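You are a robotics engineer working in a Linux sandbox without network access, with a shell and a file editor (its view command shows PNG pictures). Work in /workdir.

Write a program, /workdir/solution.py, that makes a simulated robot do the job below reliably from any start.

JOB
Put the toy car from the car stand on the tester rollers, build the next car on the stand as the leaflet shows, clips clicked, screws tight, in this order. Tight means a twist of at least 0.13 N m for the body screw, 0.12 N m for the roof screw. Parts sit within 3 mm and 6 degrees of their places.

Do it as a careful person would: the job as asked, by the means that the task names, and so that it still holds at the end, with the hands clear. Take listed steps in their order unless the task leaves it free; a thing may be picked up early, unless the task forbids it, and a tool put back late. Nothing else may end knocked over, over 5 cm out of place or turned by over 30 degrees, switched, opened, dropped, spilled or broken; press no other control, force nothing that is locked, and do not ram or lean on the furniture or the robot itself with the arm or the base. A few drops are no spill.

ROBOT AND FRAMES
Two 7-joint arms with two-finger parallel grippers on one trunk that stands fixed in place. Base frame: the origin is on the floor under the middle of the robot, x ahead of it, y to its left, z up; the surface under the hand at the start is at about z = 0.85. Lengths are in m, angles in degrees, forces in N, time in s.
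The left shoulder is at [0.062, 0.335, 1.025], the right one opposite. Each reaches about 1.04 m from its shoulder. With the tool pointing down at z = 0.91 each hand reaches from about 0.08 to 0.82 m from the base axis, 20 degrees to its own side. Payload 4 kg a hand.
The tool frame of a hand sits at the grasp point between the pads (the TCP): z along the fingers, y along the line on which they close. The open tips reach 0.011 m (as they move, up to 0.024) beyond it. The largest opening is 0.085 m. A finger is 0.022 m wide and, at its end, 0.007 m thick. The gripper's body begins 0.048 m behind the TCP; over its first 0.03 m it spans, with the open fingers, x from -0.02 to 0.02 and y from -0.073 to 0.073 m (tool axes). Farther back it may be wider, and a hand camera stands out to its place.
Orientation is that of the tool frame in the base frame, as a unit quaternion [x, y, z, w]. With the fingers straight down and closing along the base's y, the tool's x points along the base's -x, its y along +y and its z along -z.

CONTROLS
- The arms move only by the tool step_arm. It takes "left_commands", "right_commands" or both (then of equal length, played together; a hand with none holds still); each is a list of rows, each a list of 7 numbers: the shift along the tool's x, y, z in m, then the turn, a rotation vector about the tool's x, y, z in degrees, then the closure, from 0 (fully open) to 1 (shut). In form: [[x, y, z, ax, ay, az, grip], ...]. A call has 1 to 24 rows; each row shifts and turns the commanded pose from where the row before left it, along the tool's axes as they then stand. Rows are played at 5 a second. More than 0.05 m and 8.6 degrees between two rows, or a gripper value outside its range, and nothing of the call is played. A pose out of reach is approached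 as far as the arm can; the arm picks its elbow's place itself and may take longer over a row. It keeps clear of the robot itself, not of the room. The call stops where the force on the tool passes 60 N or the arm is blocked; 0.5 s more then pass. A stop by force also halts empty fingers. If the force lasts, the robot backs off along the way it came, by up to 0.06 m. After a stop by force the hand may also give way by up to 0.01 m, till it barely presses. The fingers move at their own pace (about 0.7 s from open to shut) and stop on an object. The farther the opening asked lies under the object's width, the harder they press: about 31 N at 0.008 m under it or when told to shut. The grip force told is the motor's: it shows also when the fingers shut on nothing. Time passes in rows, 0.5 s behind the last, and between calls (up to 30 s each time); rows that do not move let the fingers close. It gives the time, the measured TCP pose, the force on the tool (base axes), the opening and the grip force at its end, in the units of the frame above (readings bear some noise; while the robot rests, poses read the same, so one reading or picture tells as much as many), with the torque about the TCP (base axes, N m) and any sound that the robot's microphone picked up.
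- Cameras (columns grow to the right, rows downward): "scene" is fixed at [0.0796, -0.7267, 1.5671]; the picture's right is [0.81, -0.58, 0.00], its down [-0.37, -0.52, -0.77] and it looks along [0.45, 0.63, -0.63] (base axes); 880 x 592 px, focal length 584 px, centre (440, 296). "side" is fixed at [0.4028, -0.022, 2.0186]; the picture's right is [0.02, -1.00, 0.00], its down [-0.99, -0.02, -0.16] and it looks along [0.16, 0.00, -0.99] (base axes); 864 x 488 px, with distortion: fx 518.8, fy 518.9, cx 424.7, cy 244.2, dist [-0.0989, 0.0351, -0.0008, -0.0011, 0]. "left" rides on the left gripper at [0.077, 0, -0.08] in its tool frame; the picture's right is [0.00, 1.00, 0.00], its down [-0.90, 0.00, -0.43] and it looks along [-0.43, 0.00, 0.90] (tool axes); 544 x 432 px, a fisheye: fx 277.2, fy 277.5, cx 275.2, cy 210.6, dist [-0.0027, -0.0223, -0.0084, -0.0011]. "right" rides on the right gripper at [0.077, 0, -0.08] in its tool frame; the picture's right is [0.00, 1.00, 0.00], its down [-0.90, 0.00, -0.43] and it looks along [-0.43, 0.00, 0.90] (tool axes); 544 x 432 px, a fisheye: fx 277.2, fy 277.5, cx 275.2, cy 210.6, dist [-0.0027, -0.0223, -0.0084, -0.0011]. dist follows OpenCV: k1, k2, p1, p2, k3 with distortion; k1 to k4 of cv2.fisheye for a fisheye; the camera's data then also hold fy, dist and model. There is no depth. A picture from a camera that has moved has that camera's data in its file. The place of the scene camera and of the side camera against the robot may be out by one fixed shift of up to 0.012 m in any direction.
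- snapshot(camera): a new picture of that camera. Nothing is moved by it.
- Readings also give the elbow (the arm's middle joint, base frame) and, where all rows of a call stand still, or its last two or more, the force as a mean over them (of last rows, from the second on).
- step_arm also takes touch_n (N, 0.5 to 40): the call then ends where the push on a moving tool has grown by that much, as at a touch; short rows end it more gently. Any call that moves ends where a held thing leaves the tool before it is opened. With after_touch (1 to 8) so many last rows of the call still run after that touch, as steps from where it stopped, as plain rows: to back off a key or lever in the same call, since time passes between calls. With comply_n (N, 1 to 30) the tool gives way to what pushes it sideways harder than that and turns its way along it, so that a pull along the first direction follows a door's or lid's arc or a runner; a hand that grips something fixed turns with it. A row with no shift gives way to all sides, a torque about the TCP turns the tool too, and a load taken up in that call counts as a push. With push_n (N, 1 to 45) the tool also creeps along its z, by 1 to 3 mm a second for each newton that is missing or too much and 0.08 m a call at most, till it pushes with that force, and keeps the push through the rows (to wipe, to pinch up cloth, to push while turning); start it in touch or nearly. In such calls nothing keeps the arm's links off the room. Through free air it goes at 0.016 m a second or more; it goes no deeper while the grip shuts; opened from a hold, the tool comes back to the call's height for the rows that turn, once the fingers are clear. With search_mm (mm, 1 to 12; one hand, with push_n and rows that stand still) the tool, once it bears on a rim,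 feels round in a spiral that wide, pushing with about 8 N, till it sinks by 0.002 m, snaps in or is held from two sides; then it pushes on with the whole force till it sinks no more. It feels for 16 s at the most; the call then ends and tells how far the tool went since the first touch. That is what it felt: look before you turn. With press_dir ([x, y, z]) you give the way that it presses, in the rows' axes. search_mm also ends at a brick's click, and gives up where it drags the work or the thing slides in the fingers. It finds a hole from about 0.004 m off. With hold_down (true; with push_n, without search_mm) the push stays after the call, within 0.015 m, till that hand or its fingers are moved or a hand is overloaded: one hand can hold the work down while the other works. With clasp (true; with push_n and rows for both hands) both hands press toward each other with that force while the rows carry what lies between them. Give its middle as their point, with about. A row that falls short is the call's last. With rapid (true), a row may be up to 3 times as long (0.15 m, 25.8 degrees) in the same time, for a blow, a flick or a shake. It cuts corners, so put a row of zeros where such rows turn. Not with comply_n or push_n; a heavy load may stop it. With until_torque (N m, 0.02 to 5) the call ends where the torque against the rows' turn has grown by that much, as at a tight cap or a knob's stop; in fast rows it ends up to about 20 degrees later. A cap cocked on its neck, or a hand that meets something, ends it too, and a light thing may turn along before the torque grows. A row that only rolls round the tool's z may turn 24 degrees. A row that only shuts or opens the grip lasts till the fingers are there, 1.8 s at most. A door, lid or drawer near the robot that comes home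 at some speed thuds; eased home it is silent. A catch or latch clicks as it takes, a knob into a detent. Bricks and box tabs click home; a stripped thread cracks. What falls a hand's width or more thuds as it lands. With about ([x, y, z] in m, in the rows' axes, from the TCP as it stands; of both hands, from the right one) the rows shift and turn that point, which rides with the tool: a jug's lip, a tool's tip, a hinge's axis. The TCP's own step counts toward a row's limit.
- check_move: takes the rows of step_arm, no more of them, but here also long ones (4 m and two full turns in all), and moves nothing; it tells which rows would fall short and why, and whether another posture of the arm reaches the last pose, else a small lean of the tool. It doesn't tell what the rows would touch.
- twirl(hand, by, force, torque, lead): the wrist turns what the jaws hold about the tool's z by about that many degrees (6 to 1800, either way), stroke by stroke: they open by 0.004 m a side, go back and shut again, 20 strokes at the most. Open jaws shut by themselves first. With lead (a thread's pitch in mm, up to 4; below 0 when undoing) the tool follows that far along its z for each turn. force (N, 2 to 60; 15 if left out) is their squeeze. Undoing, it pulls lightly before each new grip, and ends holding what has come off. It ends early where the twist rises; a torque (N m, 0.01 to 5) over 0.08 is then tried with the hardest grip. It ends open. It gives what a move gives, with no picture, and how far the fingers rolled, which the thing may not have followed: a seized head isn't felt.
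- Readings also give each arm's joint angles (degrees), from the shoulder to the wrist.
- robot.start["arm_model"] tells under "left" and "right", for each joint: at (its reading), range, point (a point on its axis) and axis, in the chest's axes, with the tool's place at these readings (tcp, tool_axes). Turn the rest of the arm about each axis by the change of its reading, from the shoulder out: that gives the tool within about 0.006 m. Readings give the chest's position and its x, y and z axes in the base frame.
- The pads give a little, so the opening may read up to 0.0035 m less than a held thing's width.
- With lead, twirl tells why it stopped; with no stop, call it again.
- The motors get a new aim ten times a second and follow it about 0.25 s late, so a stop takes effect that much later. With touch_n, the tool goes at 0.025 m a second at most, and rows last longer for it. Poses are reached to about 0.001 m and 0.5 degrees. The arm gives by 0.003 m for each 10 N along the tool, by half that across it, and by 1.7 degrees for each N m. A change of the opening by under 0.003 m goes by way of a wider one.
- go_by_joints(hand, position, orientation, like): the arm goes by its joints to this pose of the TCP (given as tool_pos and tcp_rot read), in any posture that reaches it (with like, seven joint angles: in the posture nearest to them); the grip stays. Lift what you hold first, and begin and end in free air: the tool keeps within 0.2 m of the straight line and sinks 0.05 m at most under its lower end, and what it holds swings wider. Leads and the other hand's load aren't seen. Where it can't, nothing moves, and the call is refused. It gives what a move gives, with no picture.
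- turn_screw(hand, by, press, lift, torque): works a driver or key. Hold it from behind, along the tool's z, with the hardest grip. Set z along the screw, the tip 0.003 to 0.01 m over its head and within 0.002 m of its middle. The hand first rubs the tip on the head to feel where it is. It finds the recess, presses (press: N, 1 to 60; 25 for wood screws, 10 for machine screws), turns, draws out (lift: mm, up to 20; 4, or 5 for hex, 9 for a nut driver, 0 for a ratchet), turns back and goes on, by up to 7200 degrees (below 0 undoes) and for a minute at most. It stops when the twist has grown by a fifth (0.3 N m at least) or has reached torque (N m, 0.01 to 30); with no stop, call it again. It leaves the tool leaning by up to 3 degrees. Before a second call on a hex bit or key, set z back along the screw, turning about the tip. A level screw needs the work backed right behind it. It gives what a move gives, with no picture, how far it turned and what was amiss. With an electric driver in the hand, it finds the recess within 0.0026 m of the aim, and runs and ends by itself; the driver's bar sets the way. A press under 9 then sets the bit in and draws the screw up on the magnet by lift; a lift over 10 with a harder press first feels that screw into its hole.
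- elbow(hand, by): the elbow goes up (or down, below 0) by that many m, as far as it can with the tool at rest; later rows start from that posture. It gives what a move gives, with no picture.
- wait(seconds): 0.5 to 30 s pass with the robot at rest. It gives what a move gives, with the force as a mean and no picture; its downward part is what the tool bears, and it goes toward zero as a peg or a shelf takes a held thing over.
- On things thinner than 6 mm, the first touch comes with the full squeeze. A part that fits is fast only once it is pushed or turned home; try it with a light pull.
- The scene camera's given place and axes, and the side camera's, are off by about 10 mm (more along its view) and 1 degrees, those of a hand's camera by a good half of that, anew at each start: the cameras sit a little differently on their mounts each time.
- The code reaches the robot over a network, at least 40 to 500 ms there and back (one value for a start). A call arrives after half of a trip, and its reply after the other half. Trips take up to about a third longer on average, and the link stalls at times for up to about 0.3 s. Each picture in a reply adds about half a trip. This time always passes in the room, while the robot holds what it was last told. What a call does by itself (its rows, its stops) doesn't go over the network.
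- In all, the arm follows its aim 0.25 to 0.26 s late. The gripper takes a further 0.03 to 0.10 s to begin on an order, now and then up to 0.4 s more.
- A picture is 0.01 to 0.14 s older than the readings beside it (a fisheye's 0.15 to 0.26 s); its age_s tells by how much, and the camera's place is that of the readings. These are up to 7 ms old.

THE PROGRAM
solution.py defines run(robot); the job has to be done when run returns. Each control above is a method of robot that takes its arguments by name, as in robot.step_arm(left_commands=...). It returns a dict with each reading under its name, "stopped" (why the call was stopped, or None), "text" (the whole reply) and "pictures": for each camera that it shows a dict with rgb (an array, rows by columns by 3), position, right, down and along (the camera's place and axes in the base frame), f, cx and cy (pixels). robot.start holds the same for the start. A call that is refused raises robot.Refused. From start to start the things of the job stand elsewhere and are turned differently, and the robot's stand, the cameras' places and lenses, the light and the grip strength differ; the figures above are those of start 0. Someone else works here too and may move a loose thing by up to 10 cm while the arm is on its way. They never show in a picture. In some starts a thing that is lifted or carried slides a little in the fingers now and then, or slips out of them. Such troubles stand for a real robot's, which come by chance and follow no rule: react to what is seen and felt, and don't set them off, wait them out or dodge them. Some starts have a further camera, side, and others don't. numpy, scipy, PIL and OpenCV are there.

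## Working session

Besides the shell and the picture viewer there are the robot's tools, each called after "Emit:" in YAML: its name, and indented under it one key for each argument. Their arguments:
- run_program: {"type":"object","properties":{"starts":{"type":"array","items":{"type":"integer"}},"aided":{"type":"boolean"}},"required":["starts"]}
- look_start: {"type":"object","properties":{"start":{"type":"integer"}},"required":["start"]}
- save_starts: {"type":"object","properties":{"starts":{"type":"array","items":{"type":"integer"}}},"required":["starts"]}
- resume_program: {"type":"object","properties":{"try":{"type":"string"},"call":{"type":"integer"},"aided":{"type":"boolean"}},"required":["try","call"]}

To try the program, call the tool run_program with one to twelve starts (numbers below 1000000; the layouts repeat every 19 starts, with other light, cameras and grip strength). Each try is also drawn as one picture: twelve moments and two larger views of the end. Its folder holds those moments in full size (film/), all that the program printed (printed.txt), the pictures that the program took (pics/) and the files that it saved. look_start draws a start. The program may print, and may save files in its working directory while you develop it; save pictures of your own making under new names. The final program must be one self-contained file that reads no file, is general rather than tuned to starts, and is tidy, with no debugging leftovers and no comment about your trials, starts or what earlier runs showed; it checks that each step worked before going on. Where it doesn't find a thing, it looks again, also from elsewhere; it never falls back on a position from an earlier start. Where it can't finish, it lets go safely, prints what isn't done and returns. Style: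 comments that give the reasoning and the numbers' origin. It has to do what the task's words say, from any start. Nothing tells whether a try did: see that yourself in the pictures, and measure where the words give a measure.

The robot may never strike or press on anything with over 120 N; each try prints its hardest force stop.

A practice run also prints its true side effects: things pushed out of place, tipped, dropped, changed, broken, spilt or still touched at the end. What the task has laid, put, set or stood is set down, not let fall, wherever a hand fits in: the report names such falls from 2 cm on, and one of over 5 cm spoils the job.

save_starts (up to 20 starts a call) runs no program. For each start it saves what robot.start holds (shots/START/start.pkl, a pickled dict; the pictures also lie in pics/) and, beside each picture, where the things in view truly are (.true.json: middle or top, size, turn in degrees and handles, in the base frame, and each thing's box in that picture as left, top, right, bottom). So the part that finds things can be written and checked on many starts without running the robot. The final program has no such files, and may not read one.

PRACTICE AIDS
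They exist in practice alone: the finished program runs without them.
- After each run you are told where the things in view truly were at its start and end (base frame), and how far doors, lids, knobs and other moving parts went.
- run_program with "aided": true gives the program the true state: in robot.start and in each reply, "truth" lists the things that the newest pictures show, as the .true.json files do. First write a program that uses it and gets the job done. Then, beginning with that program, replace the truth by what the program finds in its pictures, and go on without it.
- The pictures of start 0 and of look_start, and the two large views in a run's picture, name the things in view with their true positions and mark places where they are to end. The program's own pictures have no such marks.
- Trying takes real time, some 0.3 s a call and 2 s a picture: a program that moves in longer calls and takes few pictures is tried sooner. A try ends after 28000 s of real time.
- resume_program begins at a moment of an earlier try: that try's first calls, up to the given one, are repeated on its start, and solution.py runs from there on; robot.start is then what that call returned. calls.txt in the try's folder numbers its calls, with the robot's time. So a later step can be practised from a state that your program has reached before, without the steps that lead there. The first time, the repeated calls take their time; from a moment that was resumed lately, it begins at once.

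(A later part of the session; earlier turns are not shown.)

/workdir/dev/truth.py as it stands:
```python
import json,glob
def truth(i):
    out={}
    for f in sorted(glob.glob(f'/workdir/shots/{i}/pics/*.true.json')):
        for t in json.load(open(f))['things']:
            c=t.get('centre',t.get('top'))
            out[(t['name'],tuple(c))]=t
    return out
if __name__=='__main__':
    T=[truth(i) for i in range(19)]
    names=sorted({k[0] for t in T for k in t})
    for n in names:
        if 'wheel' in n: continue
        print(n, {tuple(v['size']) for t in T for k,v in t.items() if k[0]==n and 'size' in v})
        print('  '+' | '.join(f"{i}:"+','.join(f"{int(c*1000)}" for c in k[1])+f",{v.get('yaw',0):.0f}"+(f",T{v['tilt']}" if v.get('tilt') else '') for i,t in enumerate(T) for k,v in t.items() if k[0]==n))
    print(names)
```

```bash
cd /workdir; cat > dev/lib0.py <<'E'
import numpy as np, pickle, time, os
from scipy.spatial.transform import Rotation as Rot
def down(yaw=0., lean=0.):
    # tool x -> -x base at yaw 0 ; lean about tool y
    return Rot.from_euler('z',yaw,degrees=True).as_matrix()@np.diag([-1.,1,-1])@Rot.from_euler('y',lean,degrees=True).as_matrix()
CAM=np.array([0.077,0,-0.08])
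class R:
    def __init__(s,robot):
        s.r=robot; s.last=robot.start; s.grip={'left':0.,'right':0.}; s.n=0
    def pose(s,h):
        return np.array(s.last[h+'_tool_pos']),Rot.from_quat(s.last[h+'_tcp_rot']).as_matrix()
    def rows(s,h,p,Rm,step=0.045,turn=8.,grip=None,frm=None):
        p0,R0=frm or s.pose(h)
        g=s.grip[h] if grip is None else grip
        rv=Rot.from_matrix(R0.T@Rm).as_rotvec()
        n=max(1,int(np.ceil(max(np.linalg.norm(p-p0)/step,np.degrees(np.linalg.norm(rv))/turn))))
        out=[];Rc=R0
        for i in range(n):
            out.append(list(Rc.T@(p-p0)/n)+list(np.degrees(rv)/n)+[g])
            Rc=Rc@Rot.from_rotvec(rv/n).as_matrix()
        return [[float(x) for x in r] for r in out]
    def step(s,h,rows,**k):
        s.grip[h]=rows[-1][6]
        s.last=s.r.step_arm(**{h+'_commands':rows},**k)
        return s.last
    def go(s,h,p,Rm=None,step=0.045,grip=None,**k):
        p=np.array(p,float)
        if Rm is None: Rm=s.pose(h)[1]
        rows=s.rows(h,p,Rm,step,grip=grip)
        for i in range(0,len(rows),24):
            s.step(h,rows[i:i+24],**k)
            if s.last['stopped']: break
        if s.last['stopped']: print('STOP',s.last['stopped'])
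        return s.last
    def snap(s,cam,name):
        o=s.r.snapshot(camera=cam)
        pic=o['pictures'][cam]
        pickle.dump(dict(pic=pic,pose=s.pose(cam) if cam in s.grip else None,truth=o.get('truth'),width=s.last.get(cam+'_gripper_width')),open(name+'.pkl','wb'))
        return pic
    def look(s,h,target,dist,yaw=0,tilt=0,name=None):
        # tilt: angle of the camera's axis from straight down, toward heading yaw
        Rm=down(yaw,25.5-tilt)
        al=Rm@np.array([-0.4305,0,0.9026])
        c=np.array(target)-dist*al
        s.go(h,c-Rm@CAM,Rm)
        s.step(h,[[0,0,0,0,0,0,s.grip[h]]])
        if name: s.snap(h,name)
E
cat > dev/e1.py <<'E'
def run(robot):
    r=R(robot)
    t=time.time()
    o=r.go('left',[0.45,0.25,1.15],down(0))
    print(time.time()-t, list(o.keys()), list(o['pictures'])); print(o['text'])
    print(down(0,25.5)@np.array([-0.4305,0,0.9026]))
    # leaflet
    for i,(y) in enumerate([0.37,0.25,0.13]):
        r.look('left',[0.93,y,0.99],0.22,0,45,f'leaf{i}')
        print(r.pose('left')[0])
    r.go('left',[0.6,0.25,1.15],down(0))
    car=[0.637,0.192,0.915]
    r.look('left',car,0.19,-35,0,'car_top')
    r.look('left',car,0.21,-35,50,'car_a')
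    r.go('left',[0.6,0.25,1.15],down(0))
    r.look('left',car,0.21,-100,55,'car_b')
    r.go('left',[0.6,0.25,1.15],down(0))
    r.go('left',[0.4,0.45,1.15],down(0))
    r.look('right',[0.399,-0.015,0.878],0.16,0,0,'chassis_top')
    r.look('right',[0.399,-0.015,0.878],0.19,0,45,'chassis_a')
    r.look('right',[0.489,-0.14,0.878],0.16,0,0,'axles_top')
    r.look('right',[0.491,-0.315,0.88],0.18,0,0,'body_top')
    r.look('right',[0.399,-0.34,0.87],0.16,0,0,'roof_top')
    r.look('right',[0.399,-0.34,0.87],0.18,0,45,'roof_a')
    r.go('right',[0.6,-0.1,1.15],down(0))
    r.look('right',[0.835,-0.115,0.899],0.24,0,20,'tester')
    print(time.time()-t, r.last['clock'])
E
cat dev/lib0.py dev/e1.py > solution.py
```

```text
(no output)
```

Emit:
run_program:
  starts: [0]
  aided: true

```text
start 0: the program ran to its end; ended at 54 s after 45 calls; force stops 0; side effects: none; picture: runs/002_start0/film.png
truly, at the start (base frame, m): toy car middle [0.637, 0.192, 0.915], turned -35.0 degrees; tester rollers top [0.835, -0.115, 0.899], turned -90.0 degrees; chassis middle [0.399, -0.015, 0.878], turned 0.0 degrees; ballast weight middle [0.45, -0.439, 0.858], turned -114.0 degrees; body shell middle [0.491, -0.315, 0.88], turned 0.0 degrees; front axle middle [0.489, -0.11, 0.878], turned 0.0 degrees; motor axle middle [0.489, -0.175, 0.879], turned 0.0 degrees; dashboard middle [0.399, -0.311, 0.871], turned 0.0 degrees; horn unit middle [0.384, -0.129, 0.862], turned 122.0 degrees; bucket seat middle [0.333, -0.438, 0.867], turned 118.0 degrees; bucket seat middle [0.33, -0.224, 0.867], turned -88.0 degrees; roof panel middle [0.399, -0.373, 0.869], turned 0.0 degrees; body screw middle [0.522, 0.258, 0.864], turned -124.0 degrees; body screw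 middle [0.311, -0.084, 0.864], turned 29.0 degrees; roof screw middle [0.532, -0.011, 0.868], turned 21.0 degrees; motor axle right wheel middle [0.452, -0.171, 0.873], turned to 0.0 degrees (shut 0.0, open 360.0)
truly, at the end (base frame, m): toy car middle [0.637, 0.192, 0.915], turned -35.0 degrees; tester rollers top [0.835, -0.115, 0.899], turned -90.0 degrees; chassis middle [0.399, -0.015, 0.878], turned 0.0 degrees; ballast weight middle [0.45, -0.439, 0.858], turned -114.0 degrees; body shell middle [0.491, -0.315, 0.88], turned 0.0 degrees; front axle middle [0.489, -0.11, 0.878], turned 0.0 degrees; motor axle middle [0.489, -0.175, 0.879], turned 0.0 degrees; dashboard middle [0.399, -0.311, 0.871], turned 0.0 degrees; horn unit middle [0.384, -0.129, 0.862], turned 122.0 degrees; bucket seat middle [0.333, -0.438, 0.867], turned 118.0 degrees; bucket seat middle [0.33, -0.224, 0.867], turned -88.0 degrees; roof panel middle [0.399, -0.373, 0.869], turned 0.0 degrees; body screw middle [0.522, 0.258, 0.864], turned -124.0 degrees; body screw middle [0.311, -0.084, 0.864], turned 29.0 degrees; roof screw middle [0.532, -0.011, 0.868], turned 21.0 degrees; direction switch middle [0.665, -0.265, 1.039], slid to -0.005 (shut -0.005, open 0.005)
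truly, parts that move: motor axle right wheel turns from 0 (shut) to 360 (open) degrees: 0 at the start, 0 to 0 on the way, 0 at the end; front axle right wheel turns from 0 (shut) to 360 (open) degrees: 0 at the start, 0 to 0 on the way, 0 at the end; front axle left wheel turns from 0 (shut) to 360 (open) degrees: 0 at the start, 0 to 0 on the way, 0 at the end; direction switch slides from -5 (shut) to 5 (open) mm: -5 at the start, -5 to -5 on the way, -5 at the end
3.0333900451660156 ['stopped', 'text', 'clock', 'left_tool_pos', 'left_tcp_rot', 'left_force', 'left_ft_torque', 'left_gripper_width', 'left_grip_force', 'left_joint angles', 'left_elbow', 'right_tool_pos', 'right_tcp_rot', 'right_force', 'right_ft_torque', 'right_gripper_width', 'right_grip_force', 'right_joint angles', 'right_elbow', "left joints allow a turn about the tool's z of", 'chest position', 'chest axes', 'truth', 'pictures'] []
clock: 2.2
left_tool_pos: [0.4507, 0.2509, 1.1494]
left_tcp_rot: [0.0, 1.0, 0.0, 0.0]
left_force: [-1.2, -0.5, -0.5]
left_ft_torque: [0.01, 0.0, -0.01]
left_gripper_width: 0.0851
left_grip_force: 0.0
left_joint angles: [12.6, 11.6, 1.7, 74.4, -0.3, 94.0, 169.1]
left_elbow: [0.1436, 0.3184, 1.4353]
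right_tool_pos: [0.3428, -0.1552, 1.2097]
right_tcp_rot: [0.0, 1.0, 0.0, 0.0]
right_force: [0.5, -0.4, -0.5]
right_ft_torque: [-0.02, 0.0, 0.0]
right_gripper_width: 0.0853
right_grip_force: 0.0
right_joint angles: [31.0, 3.7, -0.5, 72.6, 0.0, 103.7, 148.4]
right_elbow: [0.0859, -0.3212, 1.4438]
left joints allow a turn about the tool's z of: [10.0, -360.0]
chest position: [-0.0, 0.0001, 1.0247]
chest axes: [[1.0, 0.0, 0.0], [0.0, 1.0, 0.0], [0.0, 0.0, 1.0]]
[-1.63510666e-05  0.00000000e+00 -1.00000850e+00]
[0.7595 0.3378 1.1092]
[0.7626 0.335  1.1083]
[0.7645 0.331  1.1077]
82.5031328201294 54.1
```

```bash
cd /workdir; ls runs/002_start0 runs/002_start0/pics | head -70; cat runs/002_start0/calls.txt | head -8; cat > dev/sheet.py <<'E'
import sys,pickle,cv2,numpy as np
# sheet.py out scale cols files...
def load(f):
    if f.endswith('.pkl'): return pickle.load(open(f,'rb'))['pic']['rgb'][:,:,::-1]
    return cv2.imread(f)
out=sys.argv[1]; sc=float(sys.argv[2]); cols=int(sys.argv[3])
ims=[]
for f in sys.argv[4:]:
    crop=None
    if ':' in f: f,crop=f.split(':'); crop=[int(x) for x in crop.split(',')]
    im=load(f)
    if crop: im=im[crop[1]:crop[3],crop[0]:crop[2]]
    im=cv2.resize(im,None,fx=sc,fy=sc,interpolation=cv2.INTER_CUBIC if sc>=1 else cv2.INTER_AREA)
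    cv2.putText(im,f.split('/')[-1][:-4],(4,14),0,0.5,(0,0,255),1)
    ims.append(im)
H=max(i.shape[0] for i in ims);W=max(i.shape[1] for i in ims)
ims=[np.pad(i,((0,H-i.shape[0]),(0,W-i.shape[1]),(0,0))) for i in ims]
while len(ims)%cols: ims.append(np.zeros_like(ims[0]))
cv2.imwrite(out,np.vstack([np.hstack(ims[i:i+cols]) for i in range(0,len(ims),cols)]))
E
D=runs/002_start0; python3 dev/sheet.py dev/a.png 1.0 3 $D/leaf0.pkl $D/leaf2.pkl $D/car_top.pkl $D/car_a.pkl $D/car_b.pkl $D/tester.pkl
```

```text
runs/002_start0:
axles_top.pkl
body_top.pkl
calls.txt
car_a.pkl
car_b.pkl
car_top.pkl
chassis_a.pkl
chassis_top.pkl
film
film.png
leaf0.pkl
leaf1.pkl
leaf2.pkl
pics
printed.txt
roof_a.pkl
roof_top.pkl
solution.py
tester.pkl

runs/002_start0/pics:
000_left.json
000_left.png
000_right.json
000_right.png
000_scene.json
000_scene.png
000_side.json
000_side.png
005_left.json
005_left.png
008_left.json
008_left.png
012_left.json
012_left.png
016_left.json
016_left.png
020_left.json
020_left.png
025_left.json
025_left.png
031_right.json
031_right.png
035_right.json
035_right.png
038_right.json
038_right.png
042_right.json
042_right.png
045_right.json
045_right.png
049_right.json
049_right.png
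054_right.json
054_right.png
1 2.2 s step_arm
2 6.1 s step_arm
3 6.9 s step_arm
4 7.0 s snapshot
5 8.2 s step_arm
6 8.9 s step_arm
7 9.0 s snapshot
8 10.6 s step_arm
```

View /workdir/dev/a.png

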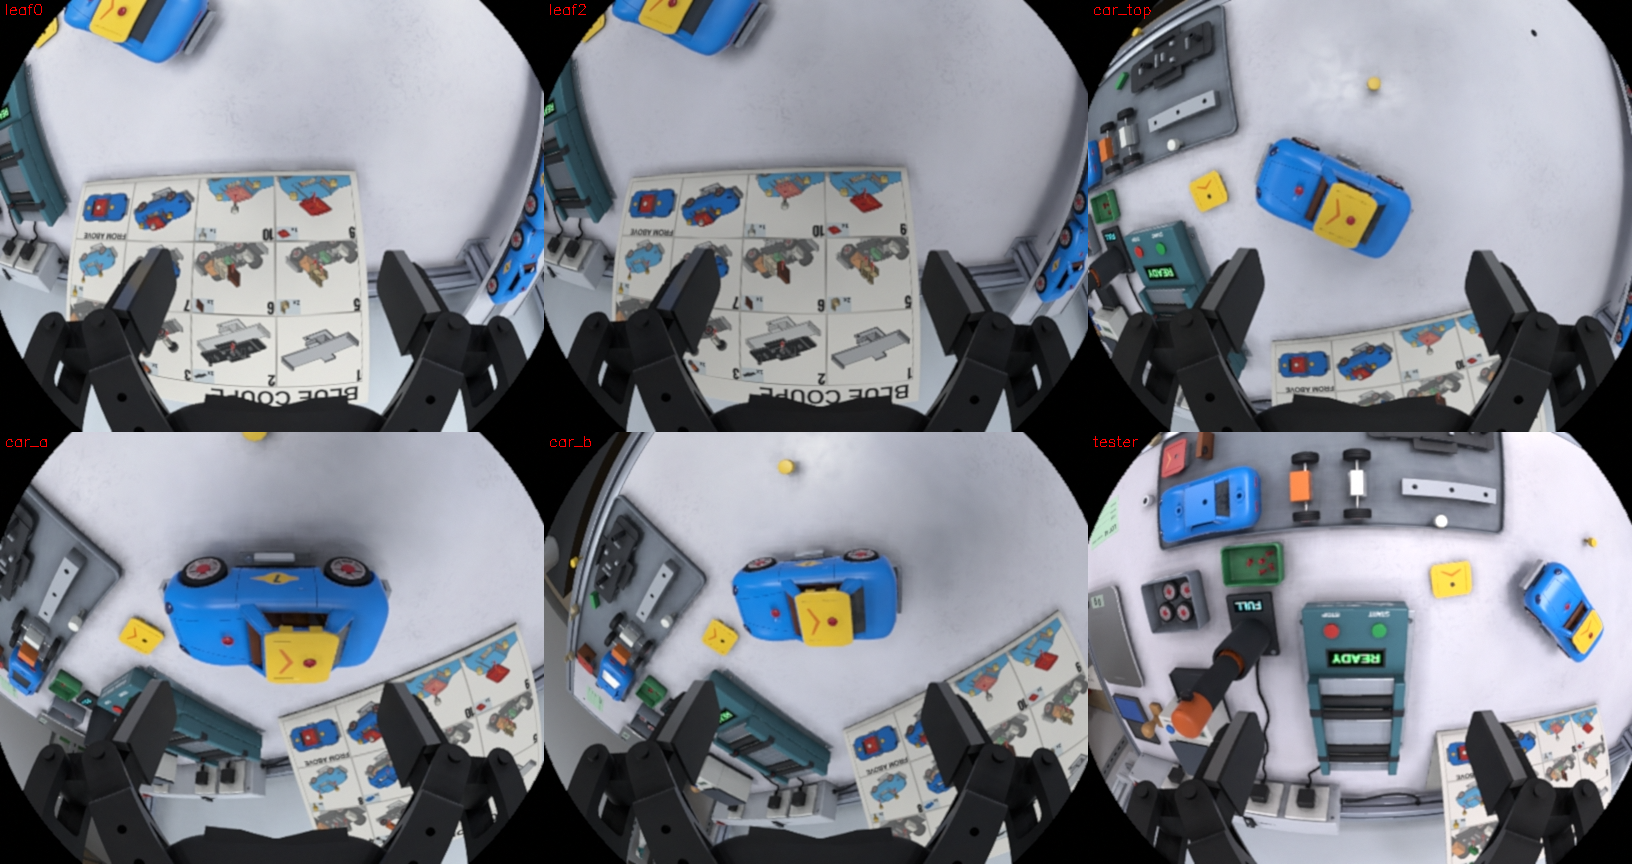

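```bash
cd /workdir; D=runs/002_start0; python3 dev/sheet.py dev/a.png 2.0 3 $D/chassis_top.pkl:130,90,420,330 $D/chassis_a.pkl:130,90,420,330 $D/axles_top.pkl:130,90,420,330 $D/body_top.pkl:130,90,420,330 $D/roof_top.pkl:130,90,420,330 $D/roof_a.pkl:130,90,420,330
```

```text
(no output)
```

View /workdir/dev/a.png

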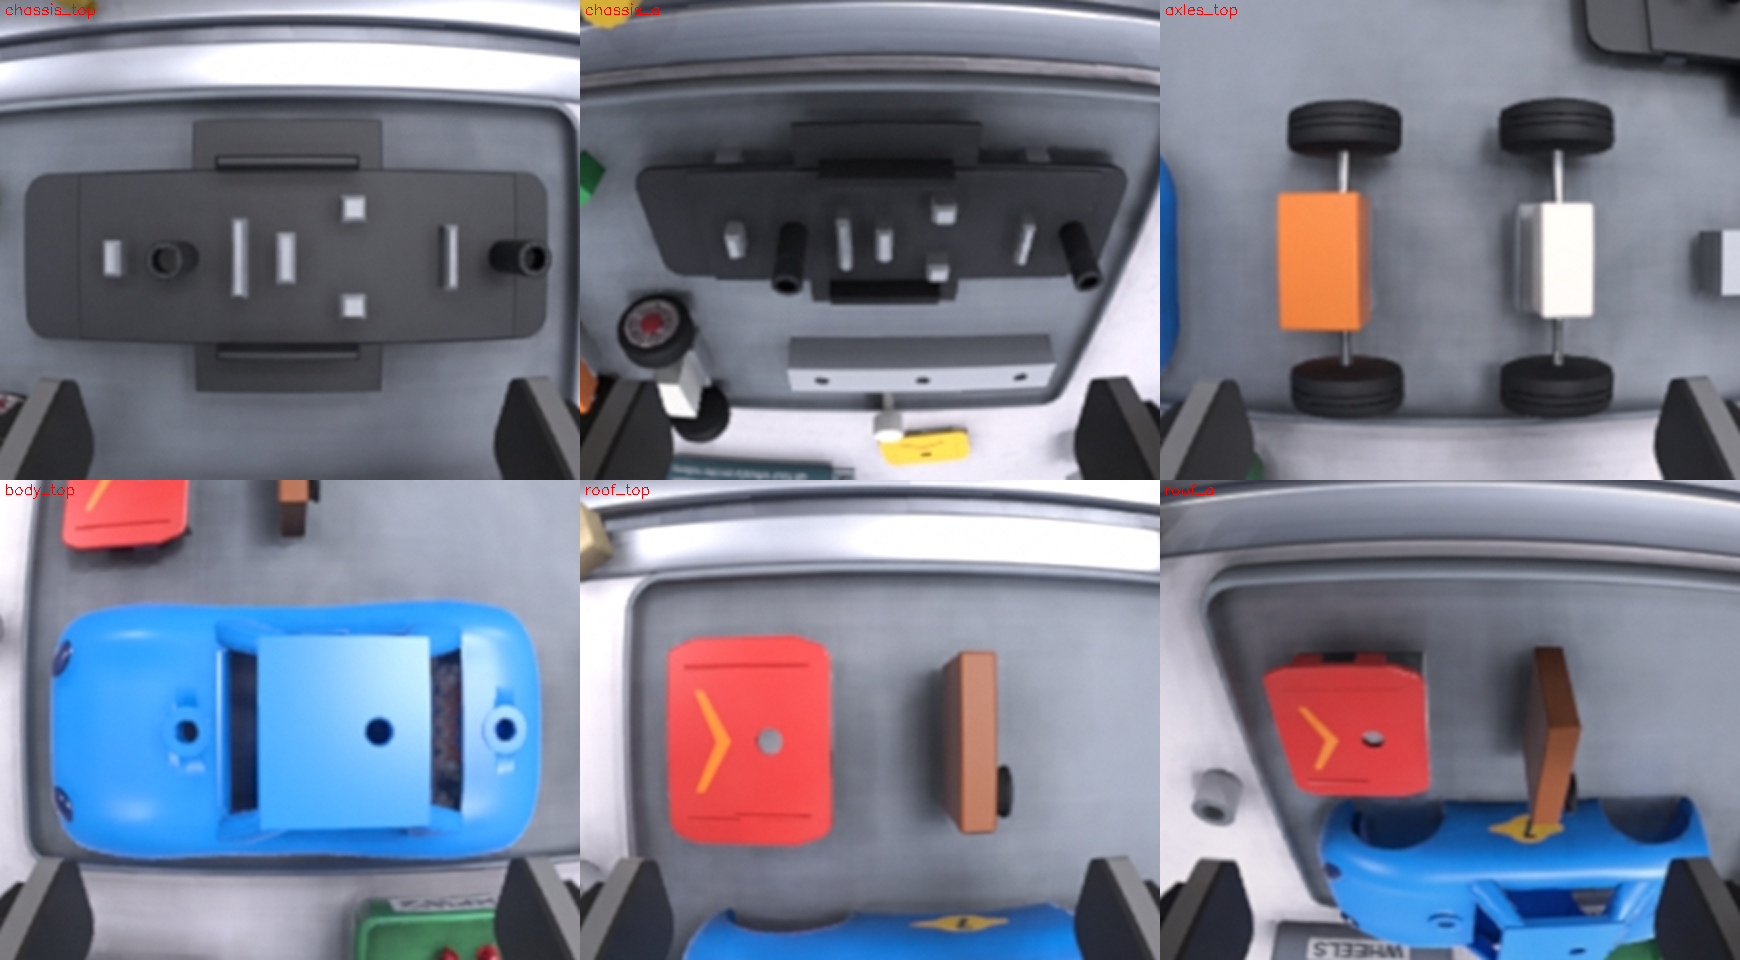

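```bash
cd /workdir; cat > dev/camlib.py <<'E'
import numpy as np, cv2, pickle
class Cam:
    def __init__(s,p):
        s.p=np.array(p['position'],float); R=np.array([p['right'],p['down'],p['along']],float).T
        u,_,v=np.linalg.svd(R); s.R=u@v
        s.f=np.array([p['f'],p.get('fy',p['f'])]); s.c=np.array([p['cx'],p['cy']]); s.model=p.get('model'); s.d=np.array(p.get('dist',[0]*5),float)
        s.rgb=p.get('rgb')
    def proj(s,P):
        Q=(np.asarray(P,float)-s.p)@s.R
        if s.model=='fisheye':
            r=np.hypot(Q[...,0],Q[...,1])+1e-12; t=np.arctan2(r,Q[...,2]); t2=t*t; k=s.d
            td=t*(1+t2*(k[0]+t2*(k[1]+t2*(k[2]+t2*k[3]))))
            return Q[...,:2]*(td/r)[...,None]*s.f+s.c
        x=Q[...,0]/Q[...,2];y=Q[...,1]/Q[...,2];r2=x*x+y*y;k1,k2,p1,p2,k3=s.d
        g=1+r2*(k1+r2*(k2+r2*k3))
        return np.stack([x*g+2*p1*x*y+p2*(r2+2*x*x),y*g+p1*(r2+2*y*y)+2*p2*x*y],-1)*s.f+s.c
    def ray(s,uv):
        m=(np.asarray(uv,float)-s.c)/s.f
        if s.model=='fisheye':
            td=np.linalg.norm(m,axis=-1)+1e-12;t=td.copy();k=s.d
            for _ in range(8):
                t2=t*t;t=td/(1+t2*(k[0]+t2*(k[1]+t2*(k[2]+t2*k[3]))))
            q=np.concatenate([m*(np.sin(t)/td)[...,None],np.cos(t)[...,None]],-1)
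        else:
            n=cv2.undistortPoints(m.reshape(-1,1,2),np.eye(3),s.d).reshape(m.shape)
            q=np.concatenate([n,np.ones(n.shape[:-1]+(1,))],-1);q/=np.linalg.norm(q,axis=-1,keepdims=True)
        return q@s.R.T
    def hit(s,uv,z):
        d=s.ray(uv); return s.p+d*((z-s.p[2])/d[...,2])[...,None]
def tri(obs):
    A=np.zeros((3,3));b=np.zeros(3)
    for c,uv in obs:
        d=c.ray(uv);M=np.eye(3)-np.outer(d,d);A+=M;b+=M@c.p
    return np.linalg.solve(A,b)
def warp(c,o,ex,ey,w,h,res):
    u,v=np.meshgrid(np.arange(w),np.arange(h))
    P=np.array(o)+u[...,None]*res*np.array(ex)+v[...,None]*res*np.array(ey)
    m=c.proj(P).astype(np.float32)
    return cv2.remap(c.rgb,m[...,0],m[...,1],cv2.INTER_CUBIC)
E
cd dev; python3 -c "
from camlib import *
s=pickle.load(open('../shots/0/start.pkl','rb'))
a=Cam(s['pictures']['side']);b=Cam(s['pictures']['scene'])
for u,v in [((190,4),(467,47)),((402,0),(602,95)),((231,125),(420,164)),((406,123),(537,224))]: print(tri([(a,u),(b,v)]).round(3))
"
```

```text
[1.002 0.445 1.135]
[1.016 0.031 1.137]
[0.863 0.452 0.861]
[0.87  0.027 0.888]
```

```bash
cd /workdir; cat > dev/e1.py <<'E'
def run(robot):
    r=R(robot)
    r.go('left',[0.5,0.25,1.2],down(25))
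    for j,v in enumerate([0.2,0.5,0.78]):
        ys=[0.39,0.29,0.19,0.09]
        for i,(y) in enumerate(ys if j%2==0 else ys[::-1]):
            r.look('left',[0.867+0.14*v,y,0.865+0.27*v],0.175,20,55 if j else 45,f'leaf{j}{ys.index(y)}')
            print(r.pose('left')[0], r.last['left_joint angles'])
E
cat dev/lib0.py dev/e1.py > solution.py
```

```text
(no output)
```

Emit:
run_program:
  starts: [0]

```text
start 0: the program ran to its end; ended at 38 s after 37 calls; force stops 0; side effects: none; picture: runs/003_start0/film.png
truly, at the start (base frame, m): toy car middle [0.637, 0.192, 0.915], turned -35.0 degrees; tester rollers top [0.835, -0.115, 0.899], turned -90.0 degrees; chassis middle [0.399, -0.015, 0.878], turned 0.0 degrees; ballast weight middle [0.45, -0.439, 0.858], turned -114.0 degrees; body shell middle [0.491, -0.315, 0.88], turned 0.0 degrees; front axle middle [0.489, -0.11, 0.878], turned 0.0 degrees; motor axle middle [0.489, -0.175, 0.879], turned 0.0 degrees; dashboard middle [0.399, -0.311, 0.871], turned 0.0 degrees; horn unit middle [0.384, -0.129, 0.862], turned 122.0 degrees; bucket seat middle [0.333, -0.438, 0.867], turned 118.0 degrees; bucket seat middle [0.33, -0.224, 0.867], turned -88.0 degrees; roof panel middle [0.399, -0.373, 0.869], turned 0.0 degrees; body screw middle [0.522, 0.258, 0.864], turned -124.0 degrees; body screw middle [0.311, -0.084, 0.864], turned 29.0 degrees; roof screw middle [0.532, -0.011, 0.868], turned 21.0 degrees; motor axle right wheel middle [0.452, -0.171, 0.873], turned to 0.0 degrees (shut 0.0, open 360.0)
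truly, at the end (base frame, m): toy car middle [0.637, 0.192, 0.915], turned -35.0 degrees; tester rollers top [0.835, -0.115, 0.899], turned -90.0 degrees; chassis middle [0.399, -0.015, 0.878], turned 0.0 degrees; ballast weight middle [0.45, -0.439, 0.858], turned -114.0 degrees; body shell middle [0.491, -0.315, 0.88], turned 0.0 degrees; front axle middle [0.489, -0.11, 0.878], turned 0.0 degrees; motor axle middle [0.489, -0.175, 0.879], turned 0.0 degrees; dashboard middle [0.399, -0.311, 0.871], turned 0.0 degrees; horn unit middle [0.384, -0.129, 0.862], turned 122.0 degrees; bucket seat middle [0.333, -0.438, 0.867], turned 118.0 degrees; bucket seat middle [0.33, -0.224, 0.867], turned -88.0 degrees; roof panel middle [0.399, -0.373, 0.869], turned 0.0 degrees; body screw middle [0.522, 0.258, 0.864], turned -124.0 degrees; body screw middle [0.311, -0.084, 0.864], turned 29.0 degrees; roof screw middle [0.532, -0.011, 0.868], turned 21.0 degrees; coupe leaflet middle [0.97, 0.238, 0.983], turned -88.0 degrees
truly, parts that move: motor axle right wheel turns from 0 (shut) to 360 (open) degrees: 0 at the start, 0 to 0 on the way, 0 at the end
[0.8298 0.3675 1.0101] [-0.6, 66.8, 7.8, 1.5, -2.2, 94.6, 161.5]
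[0.8359 0.3477 1.0048] [1.3, 67.1, 12.0, 2.0, -5.5, 93.2, 159.9]
[0.8378 0.337  1.0043] [2.3, 67.2, 15.0, 2.0, -8.3, 93.0, 159.2]
[0.8398 0.305  1.0017] [5.3, 67.4, 23.6, 2.0, -15.7, 92.6, 156.8]
[0.8414 0.2951 1.0047] [6.3, 67.0, 23.8, 2.5, -15.4, 92.1, 155.9]
[0.8444 0.2844 1.0087] [7.1, 67.1, 23.9, 1.9, -15.1, 91.7, 155.3]
[0.8495 0.2841 1.0152] [7.4, 66.6, 26.9, 2.3, -17.4, 90.5, 155.2]
[0.8568 0.2985 1.0241] [6.5, 66.2, 29.0, 2.1, -19.1, 89.4, 156.1]
[0.8574 0.3009 1.0271] [6.1, 66.3, 28.9, 1.4, -19.3, 89.7, 156.3]
[0.8583 0.3011 1.0281] [6.0, 66.3, 28.9, 1.1, -19.3, 89.6, 156.2]
[0.8592 0.2971 1.031 ] [6.7, 66.0, 29.8, 1.7, -19.6, 89.1, 156.0]
[0.8603 0.289  1.0353] [7.4, 65.5, 32.6, 2.3, -22.3, 88.6, 155.6]
```

```bash
cd /workdir/dev; python3 -c "
from camlib import *
import glob
c=Cam(pickle.load(open('../runs/003_start0/leaf00.pkl','rb'))['pic'])
ey=np.array([-0.14,0,-0.27]);ey/=np.linalg.norm(ey)
im=warp(c,[1.0,0.46,1.135],[0.03,-1,0],ey,1300,950,0.00034)
cv2.imwrite('a.png',im[:,:,::-1])
"
```

```text
(no output)
```

View /workdir/dev/a.png

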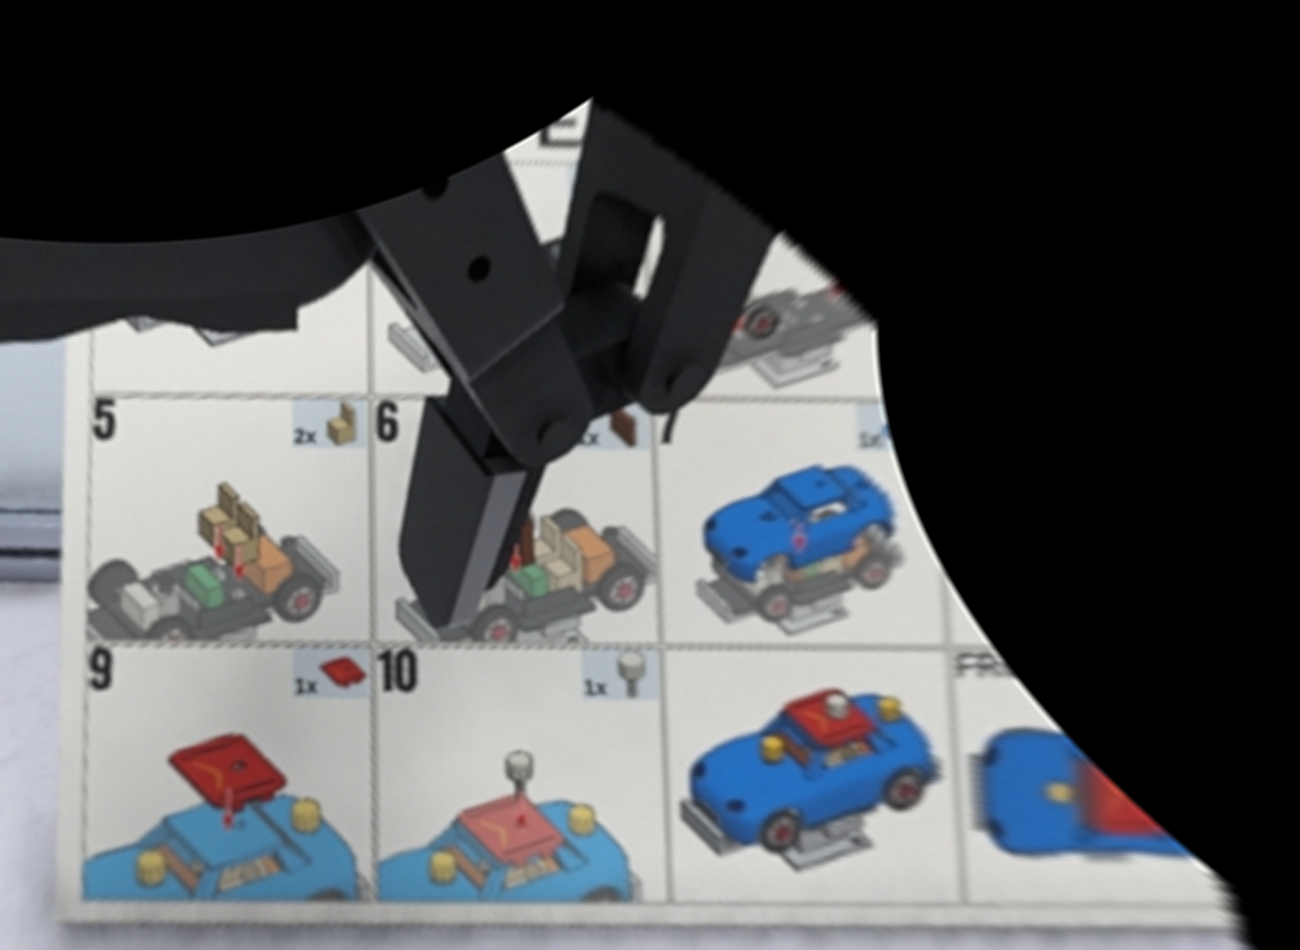

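```bash
cd /workdir; cat > dev/e1.py <<'E'
def run(robot):
    r=R(robot)
    r.go('left',[0.5,0.3,1.2],down(25))
    r.go('left',[0.7,0.3,1.2],down(25,-50))
    for j,v in enumerate([0.76,0.5]):
        ys=[0.39,0.29,0.19,0.09]
        for i,(y) in enumerate(ys if j%2==0 else ys[::-1]):
            r.look('left',[0.867+0.14*v,y,0.865+0.27*v],0.16,8,84,f'leaf{j}{ys.index(y)}')
            print(r.pose('left')[0], r.last['left_joint angles'])
    o=r.go('left',[0.7,0.3,1.2],down(25,-50))
    o=r.go('left',[0.7,0.3,1.6],down(25,-50))
    print(o['text'])
    print(robot.check_move(left_commands=[[0,0,0.3,0,0,0,0]])['text'])
E
cat dev/lib0.py dev/e1.py > solution.py
```

```text
(no output)
```

Emit:
run_program:
  starts: [0]

```text
start 0: the program ran to its end; ended at 33 s after 29 calls; force stops 0; side effects: none; picture: runs/004_start0/film.png
truly, at the start (base frame, m): toy car middle [0.637, 0.192, 0.915], turned -35.0 degrees; tester rollers top [0.835, -0.115, 0.899], turned -90.0 degrees; chassis middle [0.399, -0.015, 0.878], turned 0.0 degrees; ballast weight middle [0.45, -0.439, 0.858], turned -114.0 degrees; body shell middle [0.491, -0.315, 0.88], turned 0.0 degrees; front axle middle [0.489, -0.11, 0.878], turned 0.0 degrees; motor axle middle [0.489, -0.175, 0.879], turned 0.0 degrees; dashboard middle [0.399, -0.311, 0.871], turned 0.0 degrees; horn unit middle [0.384, -0.129, 0.862], turned 122.0 degrees; bucket seat middle [0.333, -0.438, 0.867], turned 118.0 degrees; bucket seat middle [0.33, -0.224, 0.867], turned -88.0 degrees; roof panel middle [0.399, -0.373, 0.869], turned 0.0 degrees; body screw middle [0.522, 0.258, 0.864], turned -124.0 degrees; body screw middle [0.311, -0.084, 0.864], turned 29.0 degrees; roof screw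 middle [0.532, -0.011, 0.868], turned 21.0 degrees; motor axle right wheel middle [0.452, -0.171, 0.873], turned to 0.0 degrees (shut 0.0, open 360.0)
truly, at the end (base frame, m): toy car middle [0.637, 0.192, 0.915], turned -35.0 degrees; tester rollers top [0.835, -0.115, 0.899], turned -90.0 degrees; chassis middle [0.399, -0.015, 0.878], turned 0.0 degrees; ballast weight middle [0.45, -0.439, 0.858], turned -114.0 degrees; body shell middle [0.491, -0.315, 0.88], turned 0.0 degrees; front axle middle [0.489, -0.11, 0.878], turned 0.0 degrees; motor axle middle [0.489, -0.175, 0.879], turned 0.0 degrees; dashboard middle [0.399, -0.311, 0.871], turned 0.0 degrees; horn unit middle [0.384, -0.129, 0.862], turned 122.0 degrees; bucket seat middle [0.333, -0.438, 0.867], turned 118.0 degrees; bucket seat middle [0.33, -0.224, 0.867], turned -88.0 degrees; roof panel middle [0.399, -0.373, 0.869], turned 0.0 degrees; body screw middle [0.522, 0.258, 0.864], turned -124.0 degrees; body screw middle [0.311, -0.084, 0.864], turned 29.0 degrees; roof screw middle [0.532, -0.011, 0.868], turned 21.0 degrees; motor axle right wheel middle [0.452, -0.171, 0.873], turned to 0.0 degrees (shut 0.0, open 360.0)
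truly, parts that move: motor axle right wheel turns from 0 (shut) to 360 (open) degrees: 0 at the start, 0 to 0 on the way, 0 at the end
[0.9262 0.3807 1.1106] [-4.0, 44.6, -6.0, 55.5, 24.9, 22.7, 156.2]
[0.9236 0.2852 1.1098] [9.4, 45.0, 4.1, 54.3, 26.0, 25.9, 146.4]
[0.9231 0.1837 1.1123] [19.6, 48.6, 8.0, 46.4, 28.4, 33.8, 138.4]
[0.9225 0.0843 1.1087] [27.5, 56.1, 9.8, 32.0, 29.8, 44.3, 134.0]
[0.8881 0.0824 1.044 ] [34.5, 52.3, 19.7, 53.3, 33.3, 30.4, 120.3]
[0.8867 0.1844 1.0418] [26.9, 46.3, 18.9, 66.3, 36.1, 18.4, 122.4]
[0.8854 0.2812 1.0357] [15.3, 43.1, 13.1, 72.8, 37.8, 10.7, 127.7]
[0.8851 0.3837 1.0425] [-1.6, 41.7, 0.4, 73.9, 40.3, 7.7, 136.8]
clock: 32.9
left_tool_pos: [0.7035, 0.3004, 1.4094]
left_tcp_rot: [-0.195, 0.885, 0.093, 0.413]
left_force: [-1.1, -0.7, -0.2]
left_ft_torque: [0.0, -0.01, 0.01]
left_gripper_width: 0.0851
left_grip_force: 0.0
left_joint angles: [16.9, 36.4, 6.9, 2.3, 24.4, 98.1, 155.5]
left_elbow: [0.3015, 0.261, 1.3639]
left hand out of reach, approached as far as the arm can: row 5 (row 5: joint 4 at its end (1 is at the shoulder); short by 0.013 m and 0.0 degrees)
right_tool_pos: [0.3428, -0.1551, 1.2098]
right_tcp_rot: [0.0, 1.0, 0.0, 0.0]
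right_force: [-0.2, 0.1, 0.9]
right_ft_torque: [0.03, 0.0, 0.0]
right_gripper_width: 0.0853
right_grip_force: 0.0
right_joint angles: [31.0, 3.7, -0.6, 72.5, 0.0, 103.7, 148.4]
right_elbow: [0.0859, -0.3212, 1.4438]
left joints allow a turn about the tool's z of: [20.0, -330.0]
chest position: [-0.0, 0.0001, 1.0247]
chest axes: [[1.0, 0.0, 0.0], [0.0, 1.0, 0.0], [0.0, 0.0, 1.0]]
left hand would fall short: row 1 (row 1: joint 4 at its end (1 is at the shoulder); short by 0.03 m and 0.0 degrees; no clear posture reaches the last pose from here; it does with the tool turned by [6.0, -14.0, 0.0] degrees about the base axes)
```

```bash
cd /workdir/dev; python3 -c "
from camlib import *
ey=np.array([-0.14,0,-0.27]);ey/=np.linalg.norm(ey)
ims=[]
for j,(row,cols) in enumerate([(0,[0,1,2,3]),(1,[0,1,3,2])]):
  for i in cols[:4 if j==0 else 2]:
    c=Cam(pickle.load(open(f'../runs/004_start0/leaf{j}{i}.pkl','rb'))['pic'])
    o=np.array([1.0,0.46,1.135])+ey*(0.04+0.086*row)+np.array([0.03,-1,0])*(0.022+0.098*i)
    ims.append(warp(c,o,[0.03,-1,0],ey,560,480,0.0002))
cv2.imwrite('a.png',np.vstack([np.hstack(ims[:3]),np.hstack(ims[3:])])[:,:,::-1])
"
```

```text
(no output)
```

View /workdir/dev/a.png

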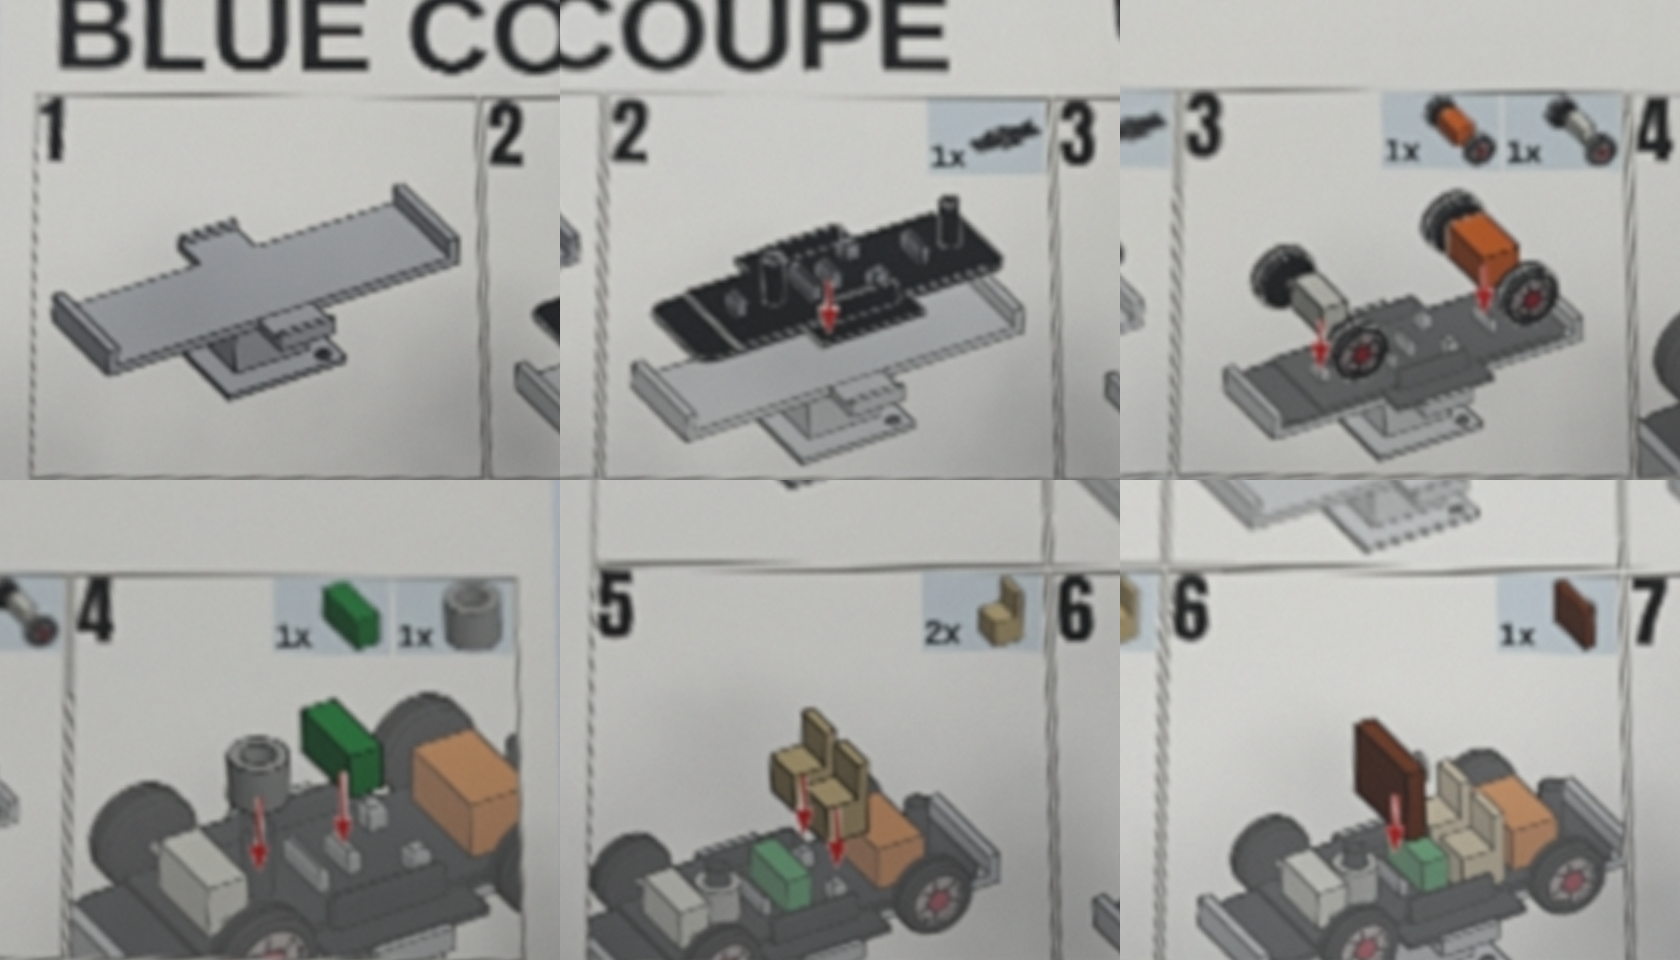

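```bash
cd /workdir/dev
python3 -c "
from camlib import *
from scipy.spatial.transform import Rotation as Rot
import glob
np.set_printoptions(suppress=True,precision=2,linewidth=150)
for f in sorted(glob.glob('../runs/002*/*.pkl'))[:9]+sorted(glob.glob('../runs/004*/*.pkl'))[:4]:
    d=pickle.load(open(f,'rb'));c=Cam(d['pic']);p,R=d['pose']
    print(f[-14:],1000*R.T@(c.p-p),Rot.from_matrix(R.T@c.R).as_euler('xyz',degrees=True))
for i in range(0,19,3):
    s=pickle.load(open(f'../shots/{i}/start.pkl','rb'))
    for h in ['left','right']:
        c=Cam(s['pictures'][h]);p=s[h+'_tool_pos'];R=Rot.from_quat(s[h+'_tcp_rot']).as_matrix()
        print(i,h,1000*R.T@(c.p-p),Rot.from_matrix(R.T@c.R).as_euler('xyz',degrees=True),s[h+'_tcp_rot'],s[h+'_gripper_width'])
ims=[]
for i in range(0,12):
    s=pickle.load(open(f'../shots/{i}/start.pkl','rb'))
    ims.append(s['pictures']['left' if i%2 else 'right']['rgb'][:,:,::-1])
cv2.imwrite('a.png',np.vstack([np.hstack(ims[i:i+3]) for i in range(0,9,3)]))
"
```

```text
/axles_top.pkl [ 76.44   0.4  -79.13] [-25.49  -0.01  89.95]
0/body_top.pkl [ 76.65   0.58 -79.67] [-25.47  -0.    90.03]
art0/car_a.pkl [ 76.36   0.07 -80.6 ] [-25.48  -0.05  89.94]
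art0/car_b.pkl [ 76.4    0.07 -80.42] [-25.45  -0.04  90.02]
t0/car_top.pkl [ 76.69   0.44 -80.4 ] [-25.45  -0.11  90.03]
/chassis_a.pkl [ 77.28   0.59 -79.37] [-25.53  -0.06  89.99]
hassis_top.pkl [ 76.72   0.6  -79.38] [-25.52  -0.02  90.  ]
art0/leaf0.pkl [ 76.44   0.01 -79.95] [-25.59  -0.05  89.96]
art0/leaf1.pkl [ 76.47   0.11 -80.56] [-25.47  -0.08  89.96]
rt0/leaf00.pkl [ 76.35   0.14 -79.85] [-25.58   0.05  90.  ]
rt0/leaf01.pkl [ 76.38  -0.03 -80.05] [-25.52  -0.04  89.98]
rt0/leaf02.pkl [ 76.18  -0.39 -79.8 ] [-25.61   0.04  89.98]
rt0/leaf03.pkl [ 76.25  -0.34 -80.15] [-25.51   0.01  89.94]
0 left [ 76.8   0.  -80.2] [-25.51  -0.05  90.02] [0.0, 1.0, 0.0, 0.0] 0.0851
0 right [ 77.1   0.5 -79.3] [-25.51  -0.03  90.01] [0.0, 1.0, 0.0, 0.0] 0.0853
3 left [ 76.5   0.1 -80.4] [-25.49   0.05  89.95] [0.0, 1.0, 0.0, 0.0] 0.085
3 right [ 77.1   0.6 -79.2] [-25.5    0.05  89.95] [0.0, 1.0, 0.0, 0.0] 0.0852
6 left [ 76.4  -0.3 -80.7] [-25.48  -0.05  90.11] [0.0, 1.0, 0.0, 0.0] 0.0853
6 right [ 76.3   0.6 -79. ] [-25.48  -0.01  90.1 ] [0.0, 1.0, 0.0, 0.0] 0.0853
9 left [ 76.4   0.4 -80.7] [-25.5    0.03  90.05] [0.0, 1.0, 0.0, 0.0] 0.0854
9 right [ 76.1   0.8 -75.3] [-25.47   0.06  90.05] [0.0, 1.0, 0.0, 0.0] 0.0853
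12 left [ 77.   -0.4 -80.4] [-25.49  -0.01  90.14] [0.0, 1.0, 0.0, 0.0] 0.0851
12 right [ 76.24   0.16 -79.45] [-25.45  -0.07  90.14] [0.0, 1.0, 0.001, 0.001] 0.0852
15 left [ 76.9  -0.4 -80.5] [-25.58  -0.07  90.05] [0.0, 1.0, 0.0, 0.0] 0.0852
15 right [ 76.3   0.2 -79. ] [-25.56  -0.03  90.07] [0.0, 1.0, 0.0, 0.0] 0.0851
18 left [ 76.3   0.4 -80.5] [-25.44   0.01  90.06] [0.0, 1.0, 0.0, 0.0] 0.0854
18 right [ 79.2   0.5 -78.6] [-25.42   0.01  90.05] [0.0, 1.0, 0.0, 0.0] 0.0852
```

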